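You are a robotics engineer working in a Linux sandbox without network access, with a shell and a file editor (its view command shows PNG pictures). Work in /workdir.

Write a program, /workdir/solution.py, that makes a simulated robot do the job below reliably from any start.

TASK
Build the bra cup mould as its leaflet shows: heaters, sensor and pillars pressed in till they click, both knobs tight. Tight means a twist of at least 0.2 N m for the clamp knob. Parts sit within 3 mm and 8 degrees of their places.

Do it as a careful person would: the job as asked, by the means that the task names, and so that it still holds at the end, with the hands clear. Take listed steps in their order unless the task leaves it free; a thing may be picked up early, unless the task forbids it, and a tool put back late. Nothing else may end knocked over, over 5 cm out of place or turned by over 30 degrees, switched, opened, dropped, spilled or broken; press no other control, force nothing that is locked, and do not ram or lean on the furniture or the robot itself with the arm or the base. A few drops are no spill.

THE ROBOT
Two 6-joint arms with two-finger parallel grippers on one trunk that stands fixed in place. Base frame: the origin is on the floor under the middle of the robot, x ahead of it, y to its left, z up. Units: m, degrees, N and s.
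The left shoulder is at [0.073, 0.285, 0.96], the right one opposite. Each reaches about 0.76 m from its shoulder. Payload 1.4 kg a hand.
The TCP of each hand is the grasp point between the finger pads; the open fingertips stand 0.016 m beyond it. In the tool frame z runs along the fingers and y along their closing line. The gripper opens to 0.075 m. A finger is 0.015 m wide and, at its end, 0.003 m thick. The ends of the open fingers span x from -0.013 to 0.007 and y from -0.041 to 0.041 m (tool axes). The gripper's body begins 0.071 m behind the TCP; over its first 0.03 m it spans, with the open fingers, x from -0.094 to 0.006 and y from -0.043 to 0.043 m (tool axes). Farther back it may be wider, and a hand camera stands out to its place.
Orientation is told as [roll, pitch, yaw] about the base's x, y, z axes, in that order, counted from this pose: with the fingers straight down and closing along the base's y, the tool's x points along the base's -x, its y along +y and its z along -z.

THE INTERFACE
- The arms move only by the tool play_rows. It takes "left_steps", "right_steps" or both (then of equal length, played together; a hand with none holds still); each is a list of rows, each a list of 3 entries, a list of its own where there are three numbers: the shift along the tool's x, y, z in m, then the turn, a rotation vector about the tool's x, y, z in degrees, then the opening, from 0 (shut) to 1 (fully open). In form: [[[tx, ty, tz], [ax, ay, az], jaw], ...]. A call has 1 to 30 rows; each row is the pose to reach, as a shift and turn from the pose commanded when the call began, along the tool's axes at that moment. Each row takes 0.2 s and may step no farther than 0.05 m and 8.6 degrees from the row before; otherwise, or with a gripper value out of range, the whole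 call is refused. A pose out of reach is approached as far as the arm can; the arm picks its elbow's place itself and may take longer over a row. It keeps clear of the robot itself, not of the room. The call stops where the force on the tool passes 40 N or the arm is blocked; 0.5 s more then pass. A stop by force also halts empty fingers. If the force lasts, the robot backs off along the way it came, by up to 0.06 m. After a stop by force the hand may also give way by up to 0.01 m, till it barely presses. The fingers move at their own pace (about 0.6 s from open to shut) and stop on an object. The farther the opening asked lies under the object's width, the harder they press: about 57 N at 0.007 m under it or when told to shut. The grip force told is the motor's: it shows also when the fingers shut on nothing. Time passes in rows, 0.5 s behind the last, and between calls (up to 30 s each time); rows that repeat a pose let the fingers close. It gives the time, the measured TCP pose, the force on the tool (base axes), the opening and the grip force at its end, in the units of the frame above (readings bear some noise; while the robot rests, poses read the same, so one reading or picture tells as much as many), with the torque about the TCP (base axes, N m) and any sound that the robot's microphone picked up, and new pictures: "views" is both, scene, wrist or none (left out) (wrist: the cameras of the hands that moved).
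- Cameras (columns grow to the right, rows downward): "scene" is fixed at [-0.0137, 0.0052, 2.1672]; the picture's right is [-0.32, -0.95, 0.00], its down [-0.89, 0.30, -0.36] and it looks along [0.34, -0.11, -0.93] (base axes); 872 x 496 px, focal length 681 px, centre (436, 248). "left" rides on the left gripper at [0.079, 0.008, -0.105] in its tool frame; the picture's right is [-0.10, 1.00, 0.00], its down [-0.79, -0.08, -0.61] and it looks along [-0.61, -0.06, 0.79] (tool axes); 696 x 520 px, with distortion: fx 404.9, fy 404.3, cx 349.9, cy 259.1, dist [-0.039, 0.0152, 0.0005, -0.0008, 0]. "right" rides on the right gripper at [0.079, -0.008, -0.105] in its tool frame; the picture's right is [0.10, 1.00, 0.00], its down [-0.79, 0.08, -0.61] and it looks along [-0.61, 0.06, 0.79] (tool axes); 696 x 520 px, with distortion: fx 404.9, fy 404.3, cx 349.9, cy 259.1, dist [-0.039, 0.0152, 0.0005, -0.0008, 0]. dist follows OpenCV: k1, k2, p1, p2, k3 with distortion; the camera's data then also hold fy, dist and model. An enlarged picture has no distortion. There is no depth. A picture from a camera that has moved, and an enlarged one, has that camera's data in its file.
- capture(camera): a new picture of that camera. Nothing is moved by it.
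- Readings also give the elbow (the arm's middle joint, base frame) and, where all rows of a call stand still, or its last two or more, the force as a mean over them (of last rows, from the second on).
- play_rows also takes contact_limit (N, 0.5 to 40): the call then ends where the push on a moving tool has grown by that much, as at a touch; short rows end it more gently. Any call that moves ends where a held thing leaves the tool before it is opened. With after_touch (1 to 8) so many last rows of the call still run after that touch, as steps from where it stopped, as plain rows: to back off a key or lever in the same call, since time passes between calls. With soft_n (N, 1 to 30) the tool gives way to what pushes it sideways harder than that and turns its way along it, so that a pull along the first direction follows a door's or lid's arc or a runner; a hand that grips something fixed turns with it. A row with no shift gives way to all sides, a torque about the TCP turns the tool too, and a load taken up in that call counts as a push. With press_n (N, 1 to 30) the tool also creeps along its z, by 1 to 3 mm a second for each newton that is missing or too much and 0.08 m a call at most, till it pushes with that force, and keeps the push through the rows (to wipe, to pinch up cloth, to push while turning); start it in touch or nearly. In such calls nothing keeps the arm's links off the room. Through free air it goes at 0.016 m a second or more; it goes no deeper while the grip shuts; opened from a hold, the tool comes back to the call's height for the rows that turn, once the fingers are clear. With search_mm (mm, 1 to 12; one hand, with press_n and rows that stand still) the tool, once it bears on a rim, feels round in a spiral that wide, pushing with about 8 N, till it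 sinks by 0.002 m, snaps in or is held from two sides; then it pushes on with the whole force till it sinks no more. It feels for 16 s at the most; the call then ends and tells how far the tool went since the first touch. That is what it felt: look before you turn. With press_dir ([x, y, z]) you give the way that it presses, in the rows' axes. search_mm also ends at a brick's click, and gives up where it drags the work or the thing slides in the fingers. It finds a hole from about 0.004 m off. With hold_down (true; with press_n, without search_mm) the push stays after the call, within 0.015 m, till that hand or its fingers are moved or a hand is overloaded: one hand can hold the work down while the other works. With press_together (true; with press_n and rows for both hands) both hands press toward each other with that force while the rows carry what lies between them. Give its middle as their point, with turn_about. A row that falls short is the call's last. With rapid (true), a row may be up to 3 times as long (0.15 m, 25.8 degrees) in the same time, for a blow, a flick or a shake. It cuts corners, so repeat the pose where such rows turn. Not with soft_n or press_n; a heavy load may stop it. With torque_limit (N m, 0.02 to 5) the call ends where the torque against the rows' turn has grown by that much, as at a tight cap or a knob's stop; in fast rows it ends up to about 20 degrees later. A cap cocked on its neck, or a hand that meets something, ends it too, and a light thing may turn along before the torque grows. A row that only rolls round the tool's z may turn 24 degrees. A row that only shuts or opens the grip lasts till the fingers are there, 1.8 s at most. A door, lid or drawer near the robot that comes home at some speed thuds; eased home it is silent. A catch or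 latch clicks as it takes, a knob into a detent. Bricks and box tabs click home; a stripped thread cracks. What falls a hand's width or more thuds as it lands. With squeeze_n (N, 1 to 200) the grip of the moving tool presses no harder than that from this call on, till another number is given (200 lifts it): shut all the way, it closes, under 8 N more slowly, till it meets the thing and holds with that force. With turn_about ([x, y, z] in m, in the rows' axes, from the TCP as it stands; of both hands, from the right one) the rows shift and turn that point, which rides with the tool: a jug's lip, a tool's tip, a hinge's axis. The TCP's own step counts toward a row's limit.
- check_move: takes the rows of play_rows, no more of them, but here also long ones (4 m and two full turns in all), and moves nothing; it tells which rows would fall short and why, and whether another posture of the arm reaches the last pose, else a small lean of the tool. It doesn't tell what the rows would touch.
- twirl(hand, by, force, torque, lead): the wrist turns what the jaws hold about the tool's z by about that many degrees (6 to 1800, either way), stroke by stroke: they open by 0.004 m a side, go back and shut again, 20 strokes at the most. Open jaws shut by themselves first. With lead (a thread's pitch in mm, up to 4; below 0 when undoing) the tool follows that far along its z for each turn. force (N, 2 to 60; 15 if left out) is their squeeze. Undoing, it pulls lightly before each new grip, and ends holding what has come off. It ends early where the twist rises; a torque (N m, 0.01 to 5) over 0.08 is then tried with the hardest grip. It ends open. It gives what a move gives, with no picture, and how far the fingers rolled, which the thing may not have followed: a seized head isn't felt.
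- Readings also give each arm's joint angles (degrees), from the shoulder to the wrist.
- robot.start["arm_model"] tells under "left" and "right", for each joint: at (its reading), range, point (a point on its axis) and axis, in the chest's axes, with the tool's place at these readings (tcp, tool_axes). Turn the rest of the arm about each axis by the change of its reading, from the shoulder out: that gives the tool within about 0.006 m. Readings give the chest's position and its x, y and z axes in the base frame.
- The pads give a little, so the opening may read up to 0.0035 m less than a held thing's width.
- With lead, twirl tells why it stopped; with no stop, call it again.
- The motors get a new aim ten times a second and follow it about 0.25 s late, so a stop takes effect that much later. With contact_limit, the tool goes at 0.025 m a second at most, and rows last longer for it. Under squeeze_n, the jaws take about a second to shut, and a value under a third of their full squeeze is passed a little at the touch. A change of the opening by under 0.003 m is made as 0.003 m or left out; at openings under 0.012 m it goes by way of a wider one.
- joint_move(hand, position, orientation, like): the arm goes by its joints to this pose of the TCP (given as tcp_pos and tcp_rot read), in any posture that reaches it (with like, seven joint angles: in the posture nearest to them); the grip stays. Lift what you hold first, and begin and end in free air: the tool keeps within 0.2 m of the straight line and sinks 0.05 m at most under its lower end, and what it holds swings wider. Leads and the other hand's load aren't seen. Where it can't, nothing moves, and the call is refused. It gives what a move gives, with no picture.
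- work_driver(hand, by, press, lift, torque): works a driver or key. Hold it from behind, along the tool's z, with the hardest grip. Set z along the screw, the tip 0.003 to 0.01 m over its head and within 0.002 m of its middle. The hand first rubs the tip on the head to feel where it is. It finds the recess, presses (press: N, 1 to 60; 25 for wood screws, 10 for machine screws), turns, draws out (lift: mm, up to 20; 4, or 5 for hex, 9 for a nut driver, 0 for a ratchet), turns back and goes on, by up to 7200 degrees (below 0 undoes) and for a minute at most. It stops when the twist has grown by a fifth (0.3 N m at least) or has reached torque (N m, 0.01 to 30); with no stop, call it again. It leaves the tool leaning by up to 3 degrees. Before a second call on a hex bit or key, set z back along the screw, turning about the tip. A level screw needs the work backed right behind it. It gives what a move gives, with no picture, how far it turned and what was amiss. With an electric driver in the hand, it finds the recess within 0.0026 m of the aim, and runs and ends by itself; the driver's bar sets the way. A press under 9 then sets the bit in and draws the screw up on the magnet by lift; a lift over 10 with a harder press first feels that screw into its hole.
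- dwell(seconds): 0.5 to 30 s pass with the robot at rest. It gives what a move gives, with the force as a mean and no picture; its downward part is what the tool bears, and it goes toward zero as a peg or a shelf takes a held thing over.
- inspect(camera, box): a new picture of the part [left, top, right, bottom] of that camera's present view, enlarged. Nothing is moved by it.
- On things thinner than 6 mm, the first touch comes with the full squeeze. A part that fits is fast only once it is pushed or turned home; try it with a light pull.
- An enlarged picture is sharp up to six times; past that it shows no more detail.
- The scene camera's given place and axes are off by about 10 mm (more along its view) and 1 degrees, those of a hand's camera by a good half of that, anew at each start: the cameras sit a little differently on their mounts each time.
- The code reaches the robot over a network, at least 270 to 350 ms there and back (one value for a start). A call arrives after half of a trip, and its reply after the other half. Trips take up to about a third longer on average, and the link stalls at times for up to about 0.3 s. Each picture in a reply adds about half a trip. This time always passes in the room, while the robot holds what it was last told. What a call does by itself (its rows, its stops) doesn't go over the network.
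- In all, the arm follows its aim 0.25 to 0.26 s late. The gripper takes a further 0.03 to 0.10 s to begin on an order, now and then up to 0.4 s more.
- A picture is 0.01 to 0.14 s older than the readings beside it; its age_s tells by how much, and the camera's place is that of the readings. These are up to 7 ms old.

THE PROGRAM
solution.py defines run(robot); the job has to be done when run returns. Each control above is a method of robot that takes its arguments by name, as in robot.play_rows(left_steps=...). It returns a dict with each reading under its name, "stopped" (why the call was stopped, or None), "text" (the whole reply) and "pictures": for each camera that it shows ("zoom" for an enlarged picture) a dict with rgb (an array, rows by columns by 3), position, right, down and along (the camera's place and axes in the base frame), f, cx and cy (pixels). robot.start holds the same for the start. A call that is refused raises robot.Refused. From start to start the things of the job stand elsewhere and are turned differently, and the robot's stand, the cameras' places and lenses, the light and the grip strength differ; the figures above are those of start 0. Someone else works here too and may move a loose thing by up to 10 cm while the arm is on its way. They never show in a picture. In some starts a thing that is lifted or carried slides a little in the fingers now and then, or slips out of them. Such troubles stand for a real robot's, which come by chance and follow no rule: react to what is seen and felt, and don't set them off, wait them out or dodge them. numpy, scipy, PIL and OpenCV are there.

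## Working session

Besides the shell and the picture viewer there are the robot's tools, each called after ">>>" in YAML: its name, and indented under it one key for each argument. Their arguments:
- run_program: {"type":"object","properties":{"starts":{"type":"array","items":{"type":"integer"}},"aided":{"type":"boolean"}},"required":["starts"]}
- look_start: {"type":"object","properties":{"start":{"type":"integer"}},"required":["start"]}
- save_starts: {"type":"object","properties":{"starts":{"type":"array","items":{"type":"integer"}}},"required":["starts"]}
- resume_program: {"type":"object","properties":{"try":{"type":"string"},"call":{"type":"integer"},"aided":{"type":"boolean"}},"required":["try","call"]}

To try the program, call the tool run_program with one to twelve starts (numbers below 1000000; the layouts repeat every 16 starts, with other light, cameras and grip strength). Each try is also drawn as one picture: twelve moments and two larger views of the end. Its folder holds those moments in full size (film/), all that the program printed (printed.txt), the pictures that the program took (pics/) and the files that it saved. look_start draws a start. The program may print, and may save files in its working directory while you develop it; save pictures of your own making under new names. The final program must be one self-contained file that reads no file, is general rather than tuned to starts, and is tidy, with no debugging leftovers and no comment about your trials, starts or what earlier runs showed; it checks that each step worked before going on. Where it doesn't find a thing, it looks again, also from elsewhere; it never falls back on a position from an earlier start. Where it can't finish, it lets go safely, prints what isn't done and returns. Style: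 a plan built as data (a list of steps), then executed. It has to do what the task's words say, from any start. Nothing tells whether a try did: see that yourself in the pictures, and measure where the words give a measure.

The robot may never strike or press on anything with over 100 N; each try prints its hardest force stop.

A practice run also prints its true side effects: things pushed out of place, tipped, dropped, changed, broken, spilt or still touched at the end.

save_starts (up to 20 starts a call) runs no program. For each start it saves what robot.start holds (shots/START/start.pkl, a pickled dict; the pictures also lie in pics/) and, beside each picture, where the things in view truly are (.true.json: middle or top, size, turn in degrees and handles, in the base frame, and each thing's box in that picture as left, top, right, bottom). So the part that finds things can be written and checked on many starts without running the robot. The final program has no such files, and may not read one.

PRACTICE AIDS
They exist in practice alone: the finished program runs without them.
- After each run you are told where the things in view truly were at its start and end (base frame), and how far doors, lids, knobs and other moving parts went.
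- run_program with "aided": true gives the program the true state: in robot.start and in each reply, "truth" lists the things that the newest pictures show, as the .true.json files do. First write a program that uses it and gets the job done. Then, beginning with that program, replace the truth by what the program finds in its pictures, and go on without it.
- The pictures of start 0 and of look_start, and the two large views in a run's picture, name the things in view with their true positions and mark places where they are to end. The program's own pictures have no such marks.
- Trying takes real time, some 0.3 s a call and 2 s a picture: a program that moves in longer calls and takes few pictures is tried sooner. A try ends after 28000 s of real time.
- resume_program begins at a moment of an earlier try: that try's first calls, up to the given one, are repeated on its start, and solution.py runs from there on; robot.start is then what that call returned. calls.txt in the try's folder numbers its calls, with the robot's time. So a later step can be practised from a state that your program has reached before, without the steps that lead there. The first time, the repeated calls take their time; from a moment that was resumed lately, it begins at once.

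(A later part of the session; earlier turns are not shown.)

View /workdir/tmp/m0.png

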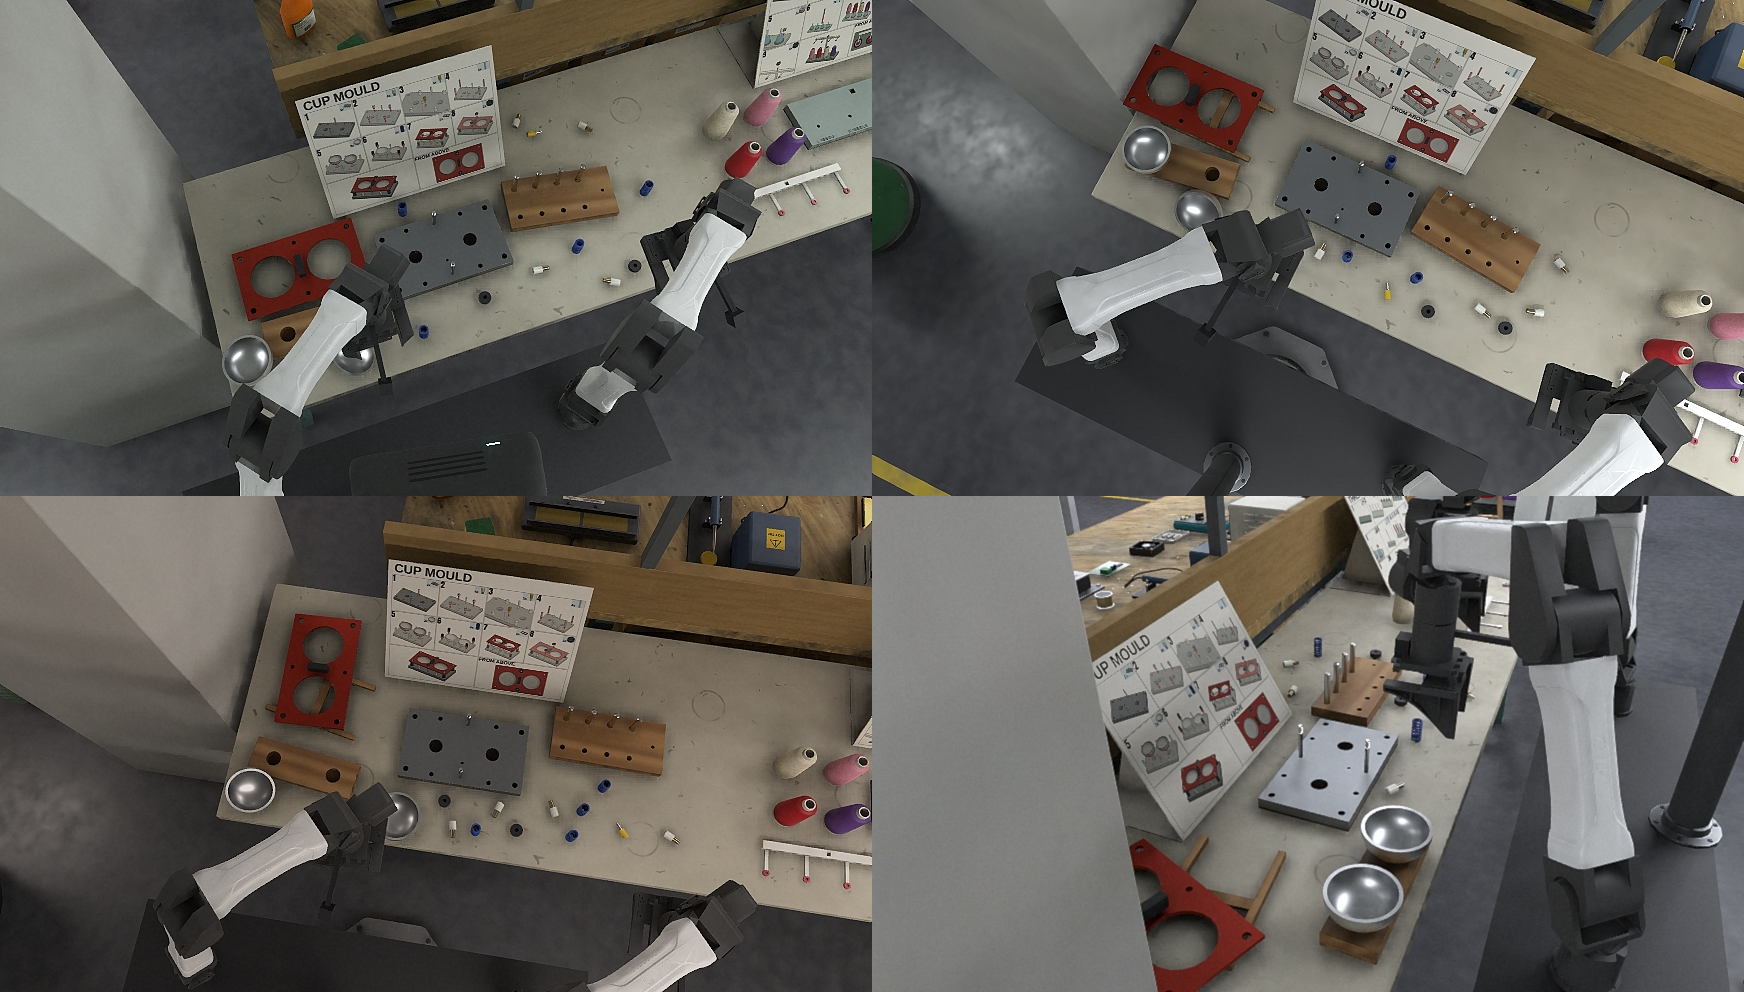

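View /workdir/tmp/m1.png

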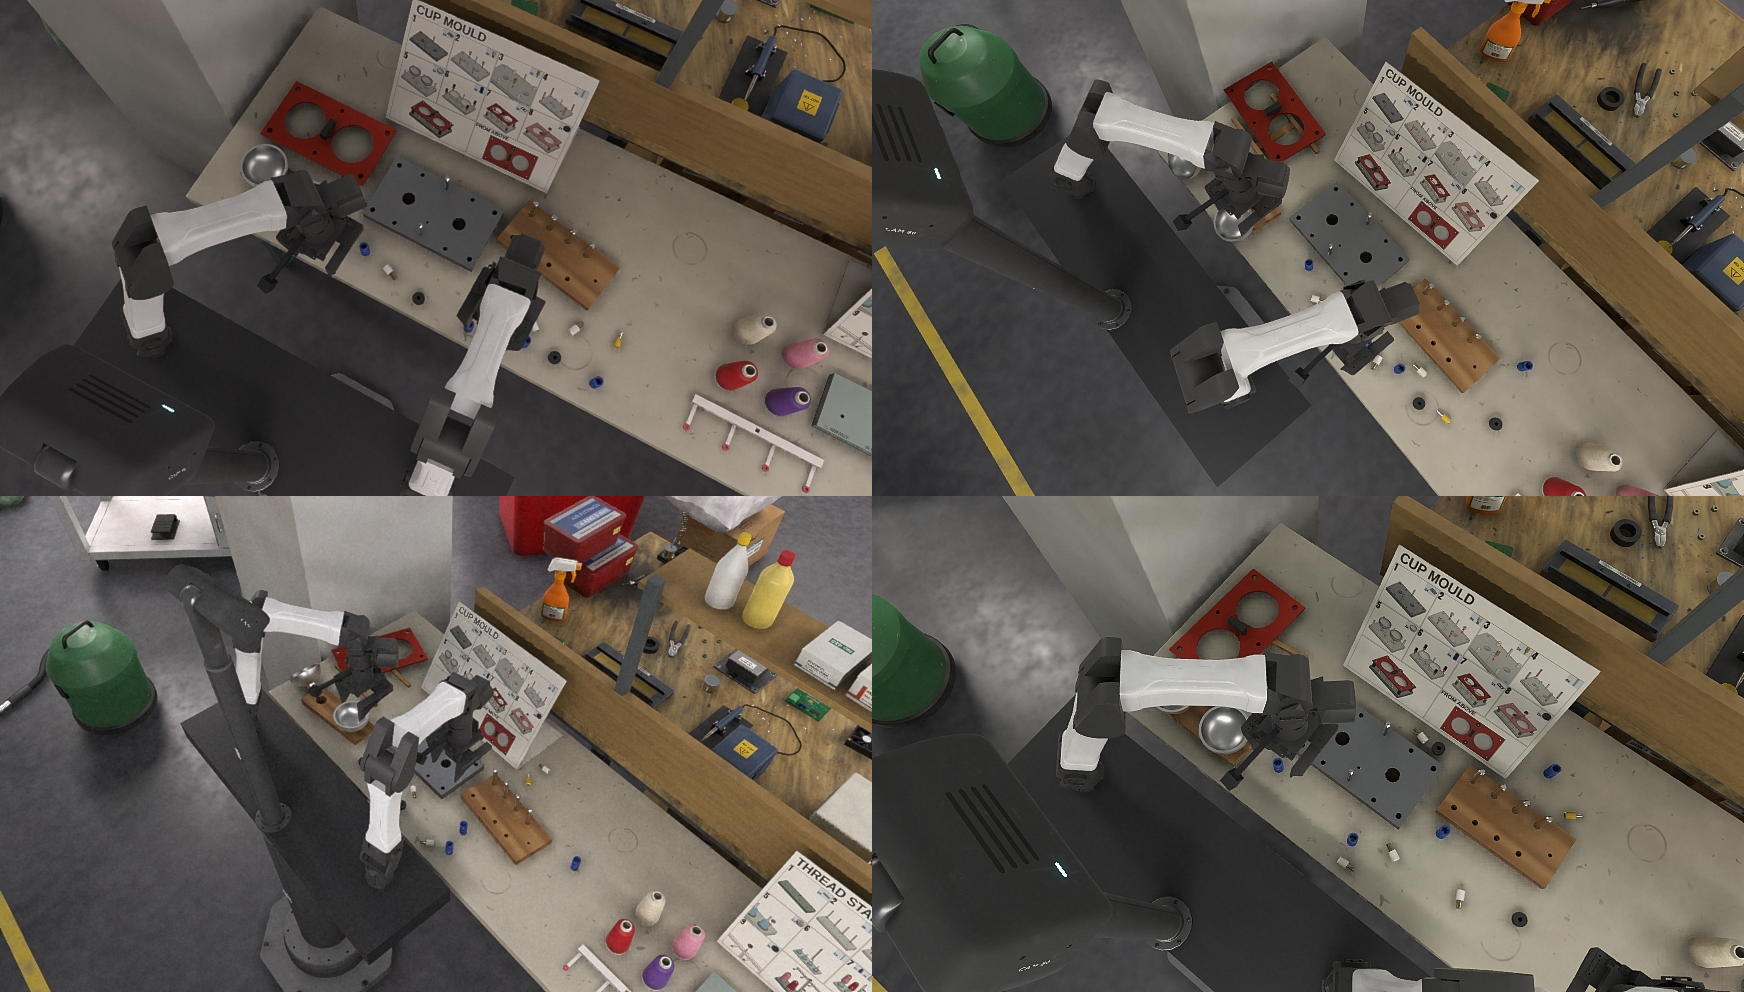

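View /workdir/tmp/m2.png

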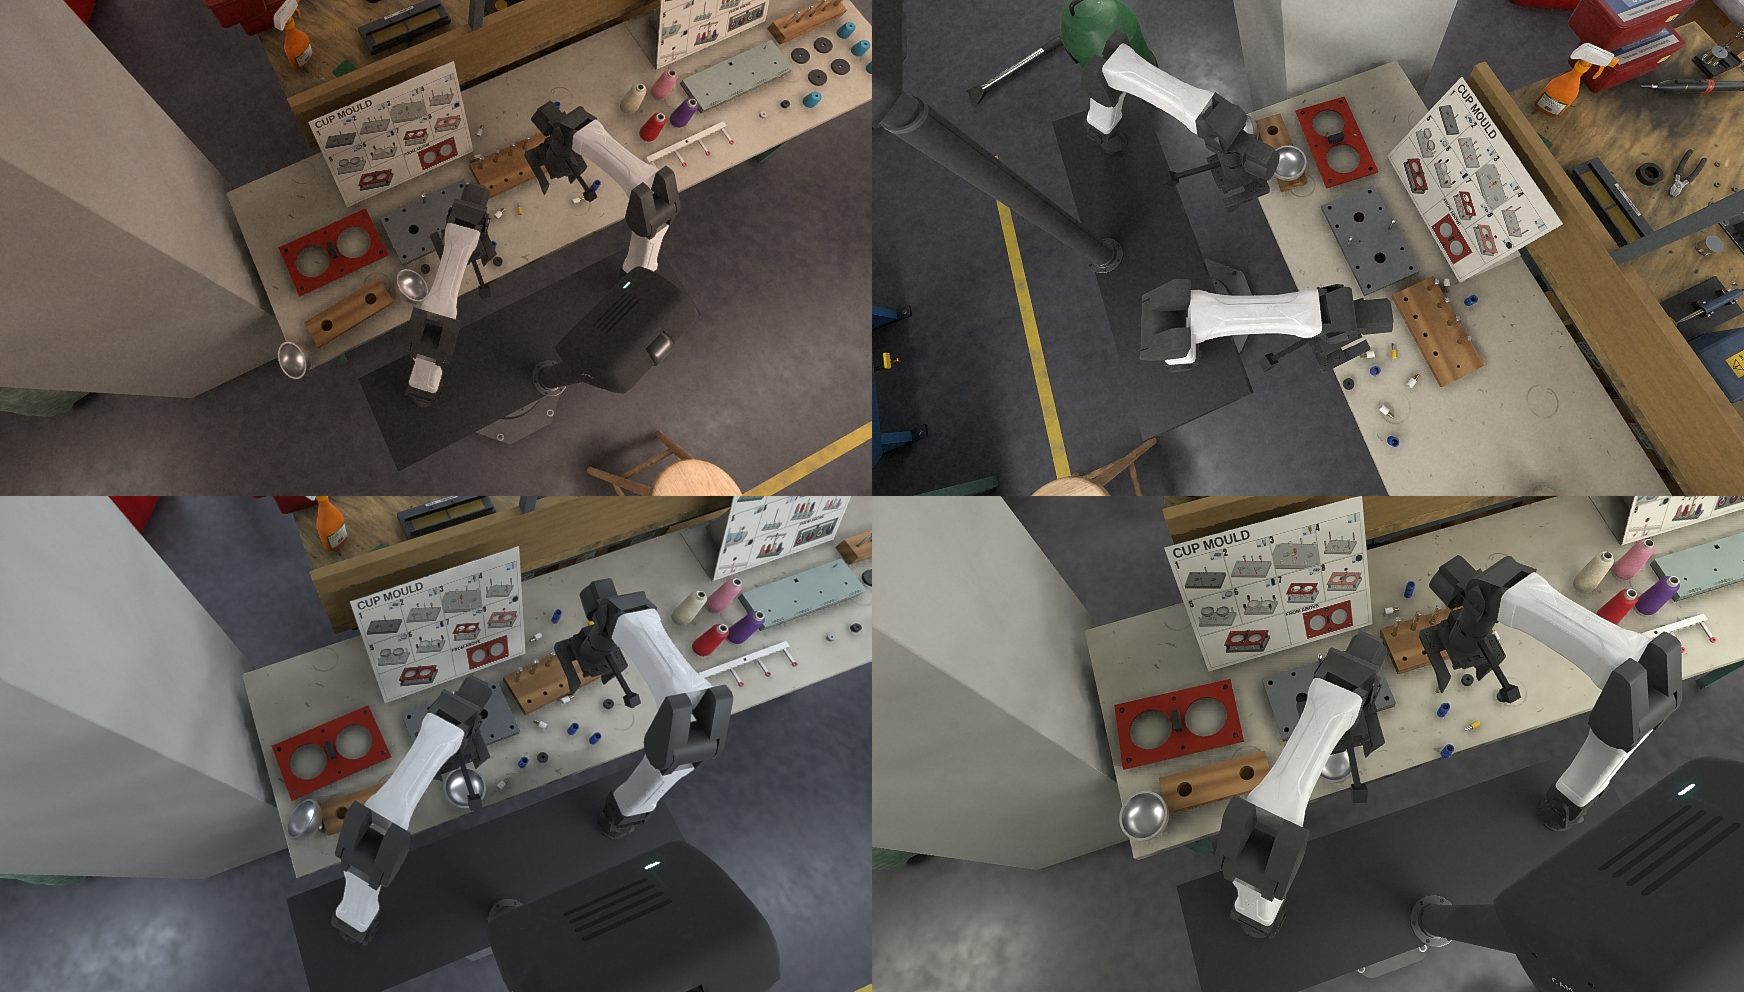

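View /workdir/tmp/m3.png

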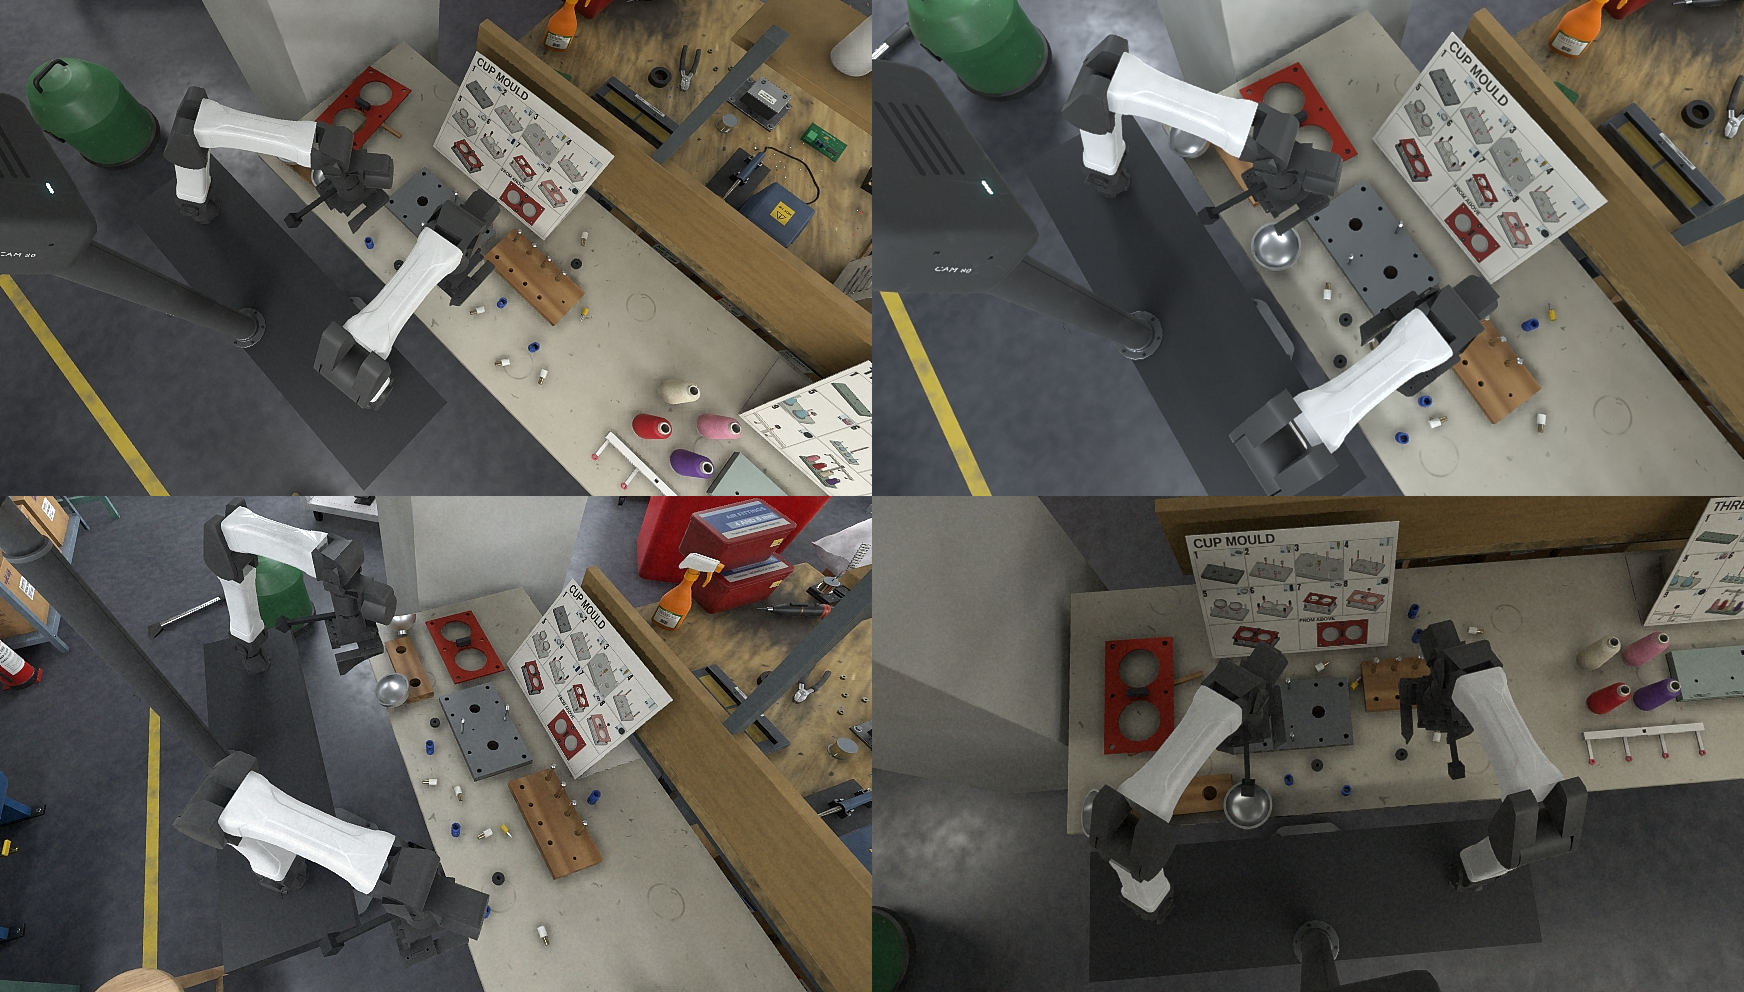

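```bash
cd /workdir; cat > tmp/dump.py <<'E'
import json,pickle,numpy as np
for s in range(16):
    st=pickle.load(open(f'shots/{s}/start.pkl','rb'))
    p=st['pictures']['scene']
    print('==',s,'cam',p['position'],p['f'],'L',st['left_tcp_pos'],st['left_tcp_rot'],'R',st['right_tcp_pos'],st['right_tcp_rot'],st['chest position'])
    seen={}
    for c in ['scene','left','right']:
        for t in json.load(open(f'shots/{s}/pics/000_{c}.true.json'))['things']:
            seen[(t['name'],tuple(t['centre']))]=t
    by={}
    for (n,c),t in seen.items(): by.setdefault(n,[]).append(f"({c[0]:.2f},{c[1]:.2f},{c[2]:.3f} y{t['yaw']:.0f} t{t['tilt']})")
    for n,v in by.items():
        if n in('cup die','clamp frame') : print('  ',n,' '.join(v))
        else: print('  ',n,' '.join(x.split(' ')[0]+' '+x.split(' ')[2] for x in v))
E
python3 tmp/dump.py
cat > solution.py <<'E'
import numpy as np
from PIL import Image
def run(robot):
    boxes=[[295,60,415,160],[375,45,500,140],[305,130,425,220],[395,100,510,200],[370,190,520,300],[225,210,370,325],[495,105,630,240],[510,230,660,310],[215,300,340,400]]
    for i,b in enumerate(boxes):
        r=robot.inspect(camera='scene',box=b)
        p=r['pictures']['zoom']
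        print(r['text'], {k:(v if k!='rgb' else v.shape) for k,v in p.items()})
E
```

```text
== 0 cam [-0.0137  0.0052  2.1672] 681.4 L [0.2737, 0.0153, 0.9624] [-0.2, -0.6, -0.2] R [0.1831, -0.5309, 1.0152] [-1.3, 0.1, -0.2] [0.0, 0.0, 0.96]
   die spring (0.32,-0.08,0.763 t0) (0.61,-0.13,0.763 t0) (0.40,-0.47,0.763 t0) (0.48,-0.68,0.763 t0)
   cup die (0.38,0.27,0.769 y-96 t7) (0.34,0.06,0.770 y-179 t43)
   clamp frame (0.55,0.12,0.766 y-90 t0)
   guide pillar (0.57,-0.39,0.787 t0) (0.56,-0.44,0.787 t0) (0.56,-0.49,0.787 t0) (0.55,-0.54,0.787 t0)
   heater cartridge (0.30,-0.51,0.748 t90) (0.38,-0.38,0.748 t90) (0.75,-0.47,0.748 t90) (0.68,-0.61,0.748 t90)
   heat sensor (0.70,-0.49,0.746 t90)
== 1 cam [ 0.2214 -0.0401  1.9384] 561.2 L [0.256, 0.0905, 1.0072] [-0.5, 0.2, -0.3] R [0.2609, -0.4654, 0.9978] [-0.5, 0.3, -0.2] [0.0001, 0.0002, 0.96]
   die spring (0.42,-0.04,0.763 t0) (0.36,0.07,0.763 t0) (0.65,-0.04,0.763 t0) (0.44,-0.19,0.763 t0)
   cup die (0.44,0.44,0.780 y-83 t0) (0.38,0.29,0.770 y-37 t43)
   clamp frame (0.60,0.42,0.766 y91 t0)
   guide pillar (0.62,-0.18,0.787 t0) (0.61,-0.23,0.787 t0) (0.61,-0.28,0.787 t0) (0.60,-0.33,0.787 t0)
   heater cartridge (0.60,-0.46,0.748 t90) (0.41,0.02,0.748 t90) (0.44,-0.35,0.748 t90) (0.48,-0.45,0.748 t90)
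   heat sensor (0.39,-0.15,0.746 t90)
== 2 cam [ 0.1491 -0.148   2.2196] 681.4 L [0.272, 0.0373, 0.9624] [-0.1, -0.7, -0.3] R [0.2033, -0.5152, 0.9963] [-0.9, 0.4, -0.2] [0.0002, -0.0, 0.96]
   die spring (0.56,-0.45,0.763 t0) (0.42,-0.19,0.763 t0) (0.43,-0.39,0.763 t0) (0.50,-0.41,0.763 t0)
   cup die (0.43,0.32,0.770 y150 t42) (0.41,-0.01,0.768 y91 t0)
   clamp frame (0.73,0.23,0.766 y2 t0)
   guide pillar (0.70,-0.35,0.787 t0) (0.70,-0.40,0.787 t0) (0.70,-0.45,0.787 t0) (0.70,-0.50,0.787 t0)
   heater cartridge (0.41,-0.14,0.748 t90) (0.47,-0.23,0.748 t90) (0.49,-0.35,0.748 t90) (0.47,-0.61,0.748 t90)
   heat sensor (0.47,-0.50,0.746 t90)
== 3 cam [0.1464 0.8329 1.4405] 679.0 L [0.2725, 0.0013, 0.9631] [-0.5, -0.3, -0.3] R [0.3119, -0.3674, 0.9614] [-0.8, -0.7, 0.6] [0.0002, 0.0, 0.9602]
   die spring (0.43,-0.50,0.763 t0) (0.36,-0.33,0.763 t0) (0.70,-0.52,0.763 t0) (0.38,-0.25,0.763 t0)
   cup die (0.33,0.23,0.780 y-92 t0) (0.32,0.09,0.780 y-92 t0)
   clamp frame (0.59,0.33,0.766 y-21 t0)
   guide pillar (0.58,-0.28,0.787 t0) (0.58,-0.34,0.787 t0) (0.58,-0.39,0.787 t0) (0.58,-0.43,0.787 t0)
   heater cartridge (0.44,-0.43,0.748 t90) (0.37,-0.08,0.748 t90) (0.73,-0.45,0.748 t90) (0.68,-0.32,0.748 t90)
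   heat sensor (0.33,-0.46,0.746 t90)
== 4 cam [ 0.0951 -0.2799  2.1916] 681.4 L [0.3241, 0.084, 0.9621] [0.0, -0.6, -0.3] R [0.3531, -0.269, 0.9609] [-0.3, -0.2, 0.2] [-0.0002, 0.0001, 0.9599]
   die spring (0.44,0.06,0.763 t0) (0.41,-0.51,0.763 t0) (0.40,-0.22,0.763 t0) (0.42,-0.34,0.763 t0)
   cup die (0.49,0.34,0.780 y-102 t0) (0.46,0.20,0.780 y-102 t0)
   clamp frame (0.65,0.28,0.766 y-90 t0)
   guide pillar (0.69,-0.23,0.787 t0) (0.68,-0.28,0.787 t0) (0.67,-0.33,0.787 t0) (0.66,-0.38,0.787 t0)
   heater cartridge (0.42,-0.02,0.748 t90) (0.51,-0.43,0.748 t90) (0.47,-0.34,0.748 t90) (0.46,-0.28,0.748 t90)
   heat sensor (0.53,-0.52,0.746 t90)
== 5 cam [ 0.149  -0.4377  1.9448] 505.3 L [0.2701, -0.0379, 0.9637] [-0.5, -0.2, -0.3] R [0.254, -0.3827, 0.9826] [0.1, -0.6, 0.6] [0.0002, -0.0001, 0.9601]
   die spring (0.35,-0.41,0.763 t0) (0.60,-0.68,0.763 t0) (0.37,-0.17,0.763 t0) (0.37,-0.50,0.763 t0)
   cup die (0.31,0.24,0.770 y72 t43) (0.30,0.02,0.771 y-23 t19)
   clamp frame (0.57,0.22,0.765 y83 t3)
   guide pillar (0.54,-0.41,0.787 t0) (0.54,-0.46,0.787 t0) (0.54,-0.51,0.787 t0) (0.54,-0.56,0.787 t0)
   heater cartridge (0.41,-0.53,0.748 t90) (0.34,-0.46,0.748 t90) (0.33,-0.25,0.748 t90) (0.30,-0.32,0.748 t90)
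   heat sensor (0.38,-0.64,0.746 t90)
== 6 cam [-0.3352 -0.9498  2.3186] 681.4 L [0.2627, 0.0724, 0.9839] [-0.6, -0.1, -0.3] R [0.3197, -0.2306, 0.9872] [0.5, -0.2, 0.1] [-0.0, 0.0001, 0.9601]
   die spring (0.34,-0.29,0.763 t0) (0.27,-0.31,0.763 t0) (0.28,0.02,0.763 t0) (0.48,-0.55,0.763 t0)
   cup die (0.32,0.42,0.770 y8 t41) (0.32,0.19,0.780 y-83 t0)
   clamp frame (0.57,0.38,0.766 y-17 t0)
   guide pillar (0.49,-0.24,0.787 t0) (0.49,-0.29,0.787 t0) (0.48,-0.34,0.787 t0) (0.48,-0.39,0.787 t0)
   heater cartridge (0.24,-0.25,0.748 t90) (0.65,-0.28,0.748 t90) (0.28,-0.05,0.748 t90) (0.32,-0.11,0.748 t90)
   heat sensor (0.59,-0.28,0.746 t90)
== 7 cam [ 0.0723 -0.2196  1.9158] 588.1 L [0.2745, 0.007, 0.9631] [-0.2, -0.7, -0.2] R [0.2374, -0.6028, 0.9627] [-0.7, -0.3, -0.2] [-0.0001, 0.0001, 0.9599]
   die spring (0.31,0.05,0.763 t0) (0.41,-0.29,0.763 t0) (0.28,-0.16,0.763 t0) (0.65,-0.40,0.763 t0)
   cup die (0.30,0.31,0.780 y-91 t0) (0.30,0.17,0.780 y-91 t0)
   clamp frame (0.51,0.32,0.766 y-3 t0)
   guide pillar (0.53,-0.28,0.787 t0) (0.53,-0.34,0.787 t0) (0.53,-0.39,0.787 t0) (0.53,-0.43,0.787 t0)
   heater cartridge (0.24,-0.18,0.748 t90) (0.32,-0.24,0.748 t90) (0.55,-0.14,0.748 t90) (0.32,-0.39,0.748 t90)
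   heat sensor (0.60,-0.49,0.746 t90)
== 8 cam [-0.0036  0.2884  2.2573] 551.7 L [0.2646, 0.0769, 1.0144] [0.1, -0.7, -0.2] R [0.3713, -0.2368, 0.961] [0.5, 0.0, 0.0] [0.0001, -0.0001, 0.9599]
   die spring (0.66,-0.44,0.763 t0) (0.33,0.09,0.763 t0) (0.34,-0.05,0.763 t0) (0.38,-0.41,0.763 t0)
   cup die (0.29,0.56,0.770 y-159 t41) (0.33,0.22,0.770 y6 t43)
   clamp frame (0.53,0.36,0.766 y-90 t0)
   guide pillar (0.58,-0.14,0.787 t0) (0.58,-0.18,0.787 t0) (0.58,-0.23,0.787 t0) (0.58,-0.28,0.787 t0)
   heater cartridge (0.70,-0.20,0.748 t90) (0.62,-0.14,0.748 t90) (0.36,-0.35,0.748 t90) (0.43,-0.12,0.748 t90)
   heat sensor (0.42,-0.18,0.746 t90)
== 9 cam [ 0.2751 -0.4854  1.8317] 428.4 L [0.2717, -0.0185, 0.9639] [-0.8, 0.1, -0.3] R [0.3225, -0.4025, 0.9608] [-0.5, 0.0, 0.5] [-0.0001, -0.0001, 0.9601]
   die spring (0.45,-0.50,0.763 t0) (0.42,-0.32,0.763 t0) (0.75,-0.45,0.763 t0) (0.41,-0.66,0.763 t0)
   cup die (0.41,0.24,0.770 y-40 t42) (0.47,0.09,0.780 y-94 t0)
   clamp frame (0.64,0.13,0.766 y-95 t0)
   guide pillar (0.67,-0.37,0.787 t0) (0.67,-0.42,0.787 t0) (0.67,-0.47,0.787 t0) (0.67,-0.52,0.787 t0)
   heater cartridge (0.45,-0.46,0.748 t90) (0.53,-0.56,0.748 t90) (0.43,-0.60,0.748 t90) (0.72,-0.39,0.748 t90)
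   heat sensor (0.52,-0.48,0.746 t90)
== 10 cam [0.0782 0.112  1.8729] 447.8 L [0.2737, -0.0045, 0.9626] [0.0, -0.6, -0.3] R [0.3544, -0.3497, 0.9609] [0.6, 0.3, 0.7] [-0.0001, -0.0001, 0.9601]
   die spring (0.64,-0.46,0.763 t0) (0.27,-0.40,0.763 t0) (0.28,-0.20,0.763 t0) (0.32,-0.35,0.763 t0)
   cup die (0.32,0.36,0.770 y60 t43) (0.27,-0.03,0.768 y-106 t0)
   clamp frame (0.49,0.26,0.766 y-86 t0)
   guide pillar (0.50,-0.27,0.787 t0) (0.51,-0.32,0.787 t0) (0.51,-0.37,0.787 t0) (0.52,-0.42,0.787 t0)
   heater cartridge (0.40,-0.39,0.748 t90) (0.36,-0.28,0.748 t90) (0.25,-0.13,0.748 t90) (0.61,-0.38,0.748 t90)
   heat sensor (0.58,-0.55,0.746 t90)
== 11 cam [0.0464 0.2003 1.8158] 494.3 L [0.2635, 0.077, 0.9978] [0.1, -0.6, -0.3] R [0.3428, -0.1953, 0.9609] [0.6, -0.1, 0.1] [0.0, 0.0001, 0.9601]
   die spring (0.36,-0.22,0.763 t0) (0.26,-0.19,0.763 t0) (0.35,-0.05,0.763 t0) (0.69,-0.27,0.763 t0)
   cup die (0.33,0.48,0.769 y-172 t7) (0.32,0.06,0.768 y-117 t0)
   clamp frame (0.53,0.37,0.766 y-95 t0)
   guide pillar (0.58,-0.18,0.787 t0) (0.58,-0.23,0.787 t0) (0.58,-0.28,0.787 t0) (0.58,-0.34,0.787 t0)
   heater cartridge (0.44,-0.39,0.748 t90) (0.42,-0.24,0.748 t90) (0.51,-0.42,0.748 t90) (0.65,-0.21,0.748 t90)
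   heat sensor (0.30,-0.27,0.746 t90)
== 12 cam [ 0.1315 -0.3927  1.8885] 446.0 L [0.2719, 0.0108, 0.9629] [-0.5, 0.0, -0.3] R [0.2931, -0.2642, 1.0284] [0.4, -0.2, 0.0] [-0.0001, -0.0, 0.96]
   die spring (0.30,-0.01,0.763 t0) (0.42,-0.28,0.763 t0) (0.43,-0.37,0.763 t0) (0.41,-0.50,0.763 t0)
   cup die (0.34,0.33,0.780 y-84 t0) (0.35,0.19,0.780 y-84 t0)
   clamp frame (0.58,0.33,0.765 y-168 t5)
   guide pillar (0.59,-0.28,0.787 t0) (0.59,-0.33,0.787 t0) (0.59,-0.38,0.787 t0) (0.58,-0.43,0.787 t0)
   heater cartridge (0.37,-0.56,0.748 t90) (0.33,-0.47,0.748 t90) (0.73,-0.40,0.748 t90) (0.38,-0.34,0.748 t90)
   heat sensor (0.57,-0.54,0.746 t90)
== 13 cam [ 0.1306 -0.2803  1.8671] 545.7 L [0.2679, 0.0475, 0.9617] [0.8, 0.2, -0.2] R [0.2738, -0.2853, 0.9898] [0.6, -0.8, 0.1] [-0.0001, -0.0001, 0.9601]
   die spring (0.34,-0.40,0.763 t0) (0.61,-0.40,0.763 t0) (0.26,-0.43,0.763 t0) (0.38,-0.32,0.763 t0)
   cup die (0.25,0.34,0.771 y87 t20) (0.27,0.02,0.768 y-114 t0)
   clamp frame (0.47,0.26,0.766 y-94 t0)
   guide pillar (0.52,-0.28,0.787 t0) (0.52,-0.33,0.787 t0) (0.52,-0.38,0.787 t0) (0.53,-0.43,0.787 t0)
   heater cartridge (0.34,-0.44,0.748 t90) (0.31,-0.11,0.748 t90) (0.51,-0.56,0.748 t90) (0.32,-0.24,0.748 t90)
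   heat sensor (0.68,-0.40,0.746 t90)
== 14 cam [ 0.2784 -0.6266  1.6973] 422.5 L [0.2632, 0.0816, 1.0157] [-0.9, -1.3, -0.2] R [0.2491, -0.4797, 0.9593] [-0.9, 0.1, -0.4] [0.0, 0.0001, 0.9601]
   die spring (0.43,-0.05,0.763 t0) (0.76,-0.32,0.763 t0) (0.41,-0.47,0.763 t0) (0.42,-0.28,0.763 t0)
   cup die (0.49,0.41,0.770 y-179 t41) (0.40,0.15,0.771 y39 t19)
   clamp frame (0.65,0.28,0.766 y-90 t0)
   guide pillar (0.68,-0.23,0.787 t0) (0.68,-0.28,0.787 t0) (0.68,-0.34,0.787 t0) (0.68,-0.39,0.787 t0)
   heater cartridge (0.40,-0.14,0.748 t90) (0.48,-0.31,0.748 t90) (0.51,-0.56,0.748 t90) (0.46,-0.19,0.748 t90)
   heat sensor (0.53,-0.32,0.746 t90)
== 15 cam [1.1970e-01 1.0000e-04 1.9033e+00] 504.5 L [0.3239, 0.088, 0.9609] [0.4, -0.4, -0.1] R [0.315, -0.2383, 0.9611] [0.7, -0.6, 0.3] [0.0, -0.0001, 0.9599]
   die spring (0.67,-0.30,0.763 t0) (0.29,0.03,0.763 t0) (0.25,-0.10,0.763 t0) (0.61,-0.30,0.763 t0)
   cup die (0.25,0.44,0.770 y-141 t43) (0.24,0.12,0.769 y-80 t7)
   clamp frame (0.52,0.36,0.766 y-1 t0)
   guide pillar (0.53,-0.18,0.787 t0) (0.53,-0.23,0.787 t0) (0.53,-0.28,0.787 t0) (0.53,-0.34,0.787 t0)
   heater cartridge (0.56,-0.07,0.748 t90) (0.36,-0.47,0.748 t90) (0.37,-0.32,0.748 t90) (0.61,-0.45,0.748 t90)
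   heat sensor (0.51,-0.14,0.746 t90)
```

>>> run_program:
  starts: [0]
  aided: true

```text
start 0: the program ran to its end; ended at 5 s after 9 calls; force stops 0; side effects: none; picture: runs/002_start0/film.png
truly, at the start (base frame, m): die spring middle [0.323, -0.084, 0.763], turned 53.0 degrees; die spring middle [0.608, -0.129, 0.763], turned -62.0 degrees; die spring middle [0.396, -0.47, 0.763], turned -11.0 degrees; die spring middle [0.476, -0.676, 0.763], turned 38.0 degrees; cup die middle [0.377, 0.274, 0.769], turned -96.0 degrees; cup die middle [0.336, 0.057, 0.77], turned -179.0 degrees; clamp frame middle [0.55, 0.125, 0.766], turned -90.0 degrees; guide pillar middle [0.573, -0.387, 0.787], turned -100.0 degrees; guide pillar middle [0.565, -0.436, 0.787], turned -100.0 degrees; guide pillar middle [0.557, -0.486, 0.787], turned -100.0 degrees; guide pillar middle [0.548, -0.535, 0.787], turned -100.0 degrees; heater cartridge middle [0.3, -0.511, 0.748], turned -29.0 degrees; heater cartridge middle [0.377, -0.376, 0.748], turned 174.0 degrees; heater cartridge middle [0.748, -0.465, 0.748], turned -130.0 degrees; heater cartridge middle [0.678, -0.613, 0.748], turned 131.0 degrees; heat sensor middle [0.703, -0.492, 0.746], turned 175.0 degrees
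truly, at the end (base frame, m): die spring middle [0.323, -0.084, 0.763], turned 53.0 degrees; die spring middle [0.608, -0.129, 0.763], turned -62.0 degrees; die spring middle [0.396, -0.47, 0.763], turned -11.0 degrees; die spring middle [0.476, -0.676, 0.763], turned 38.0 degrees; cup die middle [0.377, 0.274, 0.769], turned -96.0 degrees; cup die middle [0.336, 0.057, 0.77], turned -179.0 degrees; clamp frame middle [0.55, 0.125, 0.766], turned -90.0 degrees; guide pillar middle [0.573, -0.387, 0.787], turned -100.0 degrees; guide pillar middle [0.565, -0.436, 0.787], turned -100.0 degrees; guide pillar middle [0.557, -0.486, 0.787], turned -100.0 degrees; guide pillar middle [0.548, -0.535, 0.787], turned -100.0 degrees; heater cartridge middle [0.3, -0.511, 0.748], turned -29.0 degrees; heater cartridge middle [0.377, -0.376, 0.748], turned 174.0 degrees; heater cartridge middle [0.748, -0.465, 0.748], turned -130.0 degrees; heater cartridge middle [0.678, -0.613, 0.748], turned 131.0 degrees; heat sensor middle [0.703, -0.492, 0.746], turned 175.0 degrees
: 932.5, 'age_s': 0.095, 'rgb': (496, 872, 3)}
5.22 times; it has an f, cx and cy of its own {'position': array([-0.0137,  0.0052,  2.1672]), 'right': array([-0.3174, -0.9483,  0.    ]), 'down': array([-0.8854,  0.2963, -0.3581]), 'along': array([ 0.3396, -0.1137, -0.9337]), 'f': 3557.5, 'cx': 428.2, 'cy': 1059.9, 'age_s': 0.099, 'rgb': (496, 872, 3)}
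5.51 times; it has an f, cx and cy of its own {'position': array([-0.0137,  0.0052,  2.1672]), 'right': array([-0.3174, -0.9483,  0.    ]), 'down': array([-0.8854,  0.2963, -0.3581]), 'along': array([ 0.3396, -0.1137, -0.9337]), 'f': 3755.1, 'cx': 827.3, 'cy': 650.3, 'age_s': 0.087, 'rgb': (496, 872, 3)}
4.96 times; it has an f, cx and cy of its own {'position': array([-0.0137,  0.0052,  2.1672]), 'right': array([-0.3174, -0.9483,  0.    ]), 'down': array([-0.8854,  0.2963, -0.3581]), 'along': array([ 0.3396, -0.1137, -0.9337]), 'f': 3379.6, 'cx': 354.2, 'cy': 734.1, 'age_s': 0.094, 'rgb': (496, 872, 3)}
4.51 times; it has an f, cx and cy of its own {'position': array([-0.0137,  0.0052,  2.1672]), 'right': array([-0.3174, -0.9483,  0.    ]), 'down': array([-0.8854,  0.2963, -0.3581]), 'along': array([ 0.3396, -0.1137, -0.9337]), 'f': 3072.4, 'cx': 395.4, 'cy': 261.5, 'age_s': 0.111, 'rgb': (496, 872, 3)}
4.31 times; it has an f, cx and cy of its own {'position': array([-0.0137,  0.0052,  2.1672]), 'right': array([-0.3174, -0.9483,  0.    ]), 'down': array([-0.8854,  0.2963, -0.3581]), 'along': array([ 0.3396, -0.1137, -0.9337]), 'f': 2938.8, 'cx': 1033.4, 'cy': 163.9, 'age_s': 0.072, 'rgb': (496, 872, 3)}
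3.67 times; it has an f, cx and cy of its own {'position': array([-0.0137,  0.0052,  2.1672]), 'right': array([-0.3174, -0.9483,  0.    ]), 'down': array([-0.8854,  0.2963, -0.3581]), 'along': array([ 0.3396, -0.1137, -0.9337]), 'f': 2503.4, 'cx': -28.8, 'cy': 525.4, 'age_s': 0.076, 'rgb': (496, 872, 3)}
5.81 times; it has an f, cx and cy of its own {'position': array([-0.0137,  0.0052,  2.1672]), 'right': array([-0.3174, -0.9483,  0.    ]), 'down': array([-0.8854,  0.2963, -0.3581]), 'along': array([ 0.3396, -0.1137, -0.9337]), 'f': 3961.1, 'cx': -430.2, 'cy': 120.1, 'age_s': 0.111, 'rgb': (496, 872, 3)}
4.96 times; it has an f, cx and cy of its own {'position': array([-0.0137,  0.0052,  2.1672]), 'right': array([-0.3174, -0.9483,  0.    ]), 'down': array([-0.8854,  0.2963, -0.3581]), 'along': array([ 0.3396, -0.1137, -0.9337]), 'f': 3379.6, 'cx': 1222.2, 'cy': -257.9, 'age_s': 0.105, 'rgb': (496, 872, 3)}
```

```bash
cd /workdir; ls -R runs/002_start0 | head -60; cat runs/002_start0/calls.txt; python3 -c "
from PIL import Image
import glob
fs=sorted(glob.glob('runs/002_start0/pics/*zoom*.png'))
print(fs)
for g in range(2):
    M=Image.new('RGB',(872*2,496*2))
    for i,f in enumerate(fs[g*4:g*4+4]):
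        M.paste(Image.open(f),((i%2)*872,(i//2)*496))
    M.save(f'tmp/z{g}.png')
"
```

```text
runs/002_start0:
calls.txt
film
film.png
pics
printed.txt
solution.py

runs/002_start0/film:
00_0s.png
01_0s.png
02_0s.png
03_0s.png
04_0s.png
05_0s.png
06_5s.png
07_5s.png
08_5s.png
09_5s.png
10_5s.png
11_5s.png

runs/002_start0/pics:
000_left.json
000_left.png
000_right.json
000_right.png
000_scene.json
000_scene.png
001_zoom.json
001_zoom.png
002_zoom.json
002_zoom.png
003_zoom.json
003_zoom.png
004_zoom.json
004_zoom.png
005_zoom.json
005_zoom.png
006_zoom.json
006_zoom.png
007_zoom.json
007_zoom.png
008_zoom.json
008_zoom.png
009_zoom.json
009_zoom.png
1 0.2 s inspect
2 0.8 s inspect
3 1.4 s inspect
4 2.0 s inspect
5 2.6 s inspect
6 3.2 s inspect
7 3.8 s inspect
8 4.3 s inspect
9 4.8 s inspect
['runs/002_start0/pics/001_zoom.png', 'runs/002_start0/pics/002_zoom.png', 'runs/002_start0/pics/003_zoom.png', 'runs/002_start0/pics/004_zoom.png', 'runs/002_start0/pics/005_zoom.png', 'runs/002_start0/pics/006_zoom.png', 'runs/002_start0/pics/007_zoom.png', 'runs/002_start0/pics/008_zoom.png', 'runs/002_start0/pics/009_zoom.png']
```

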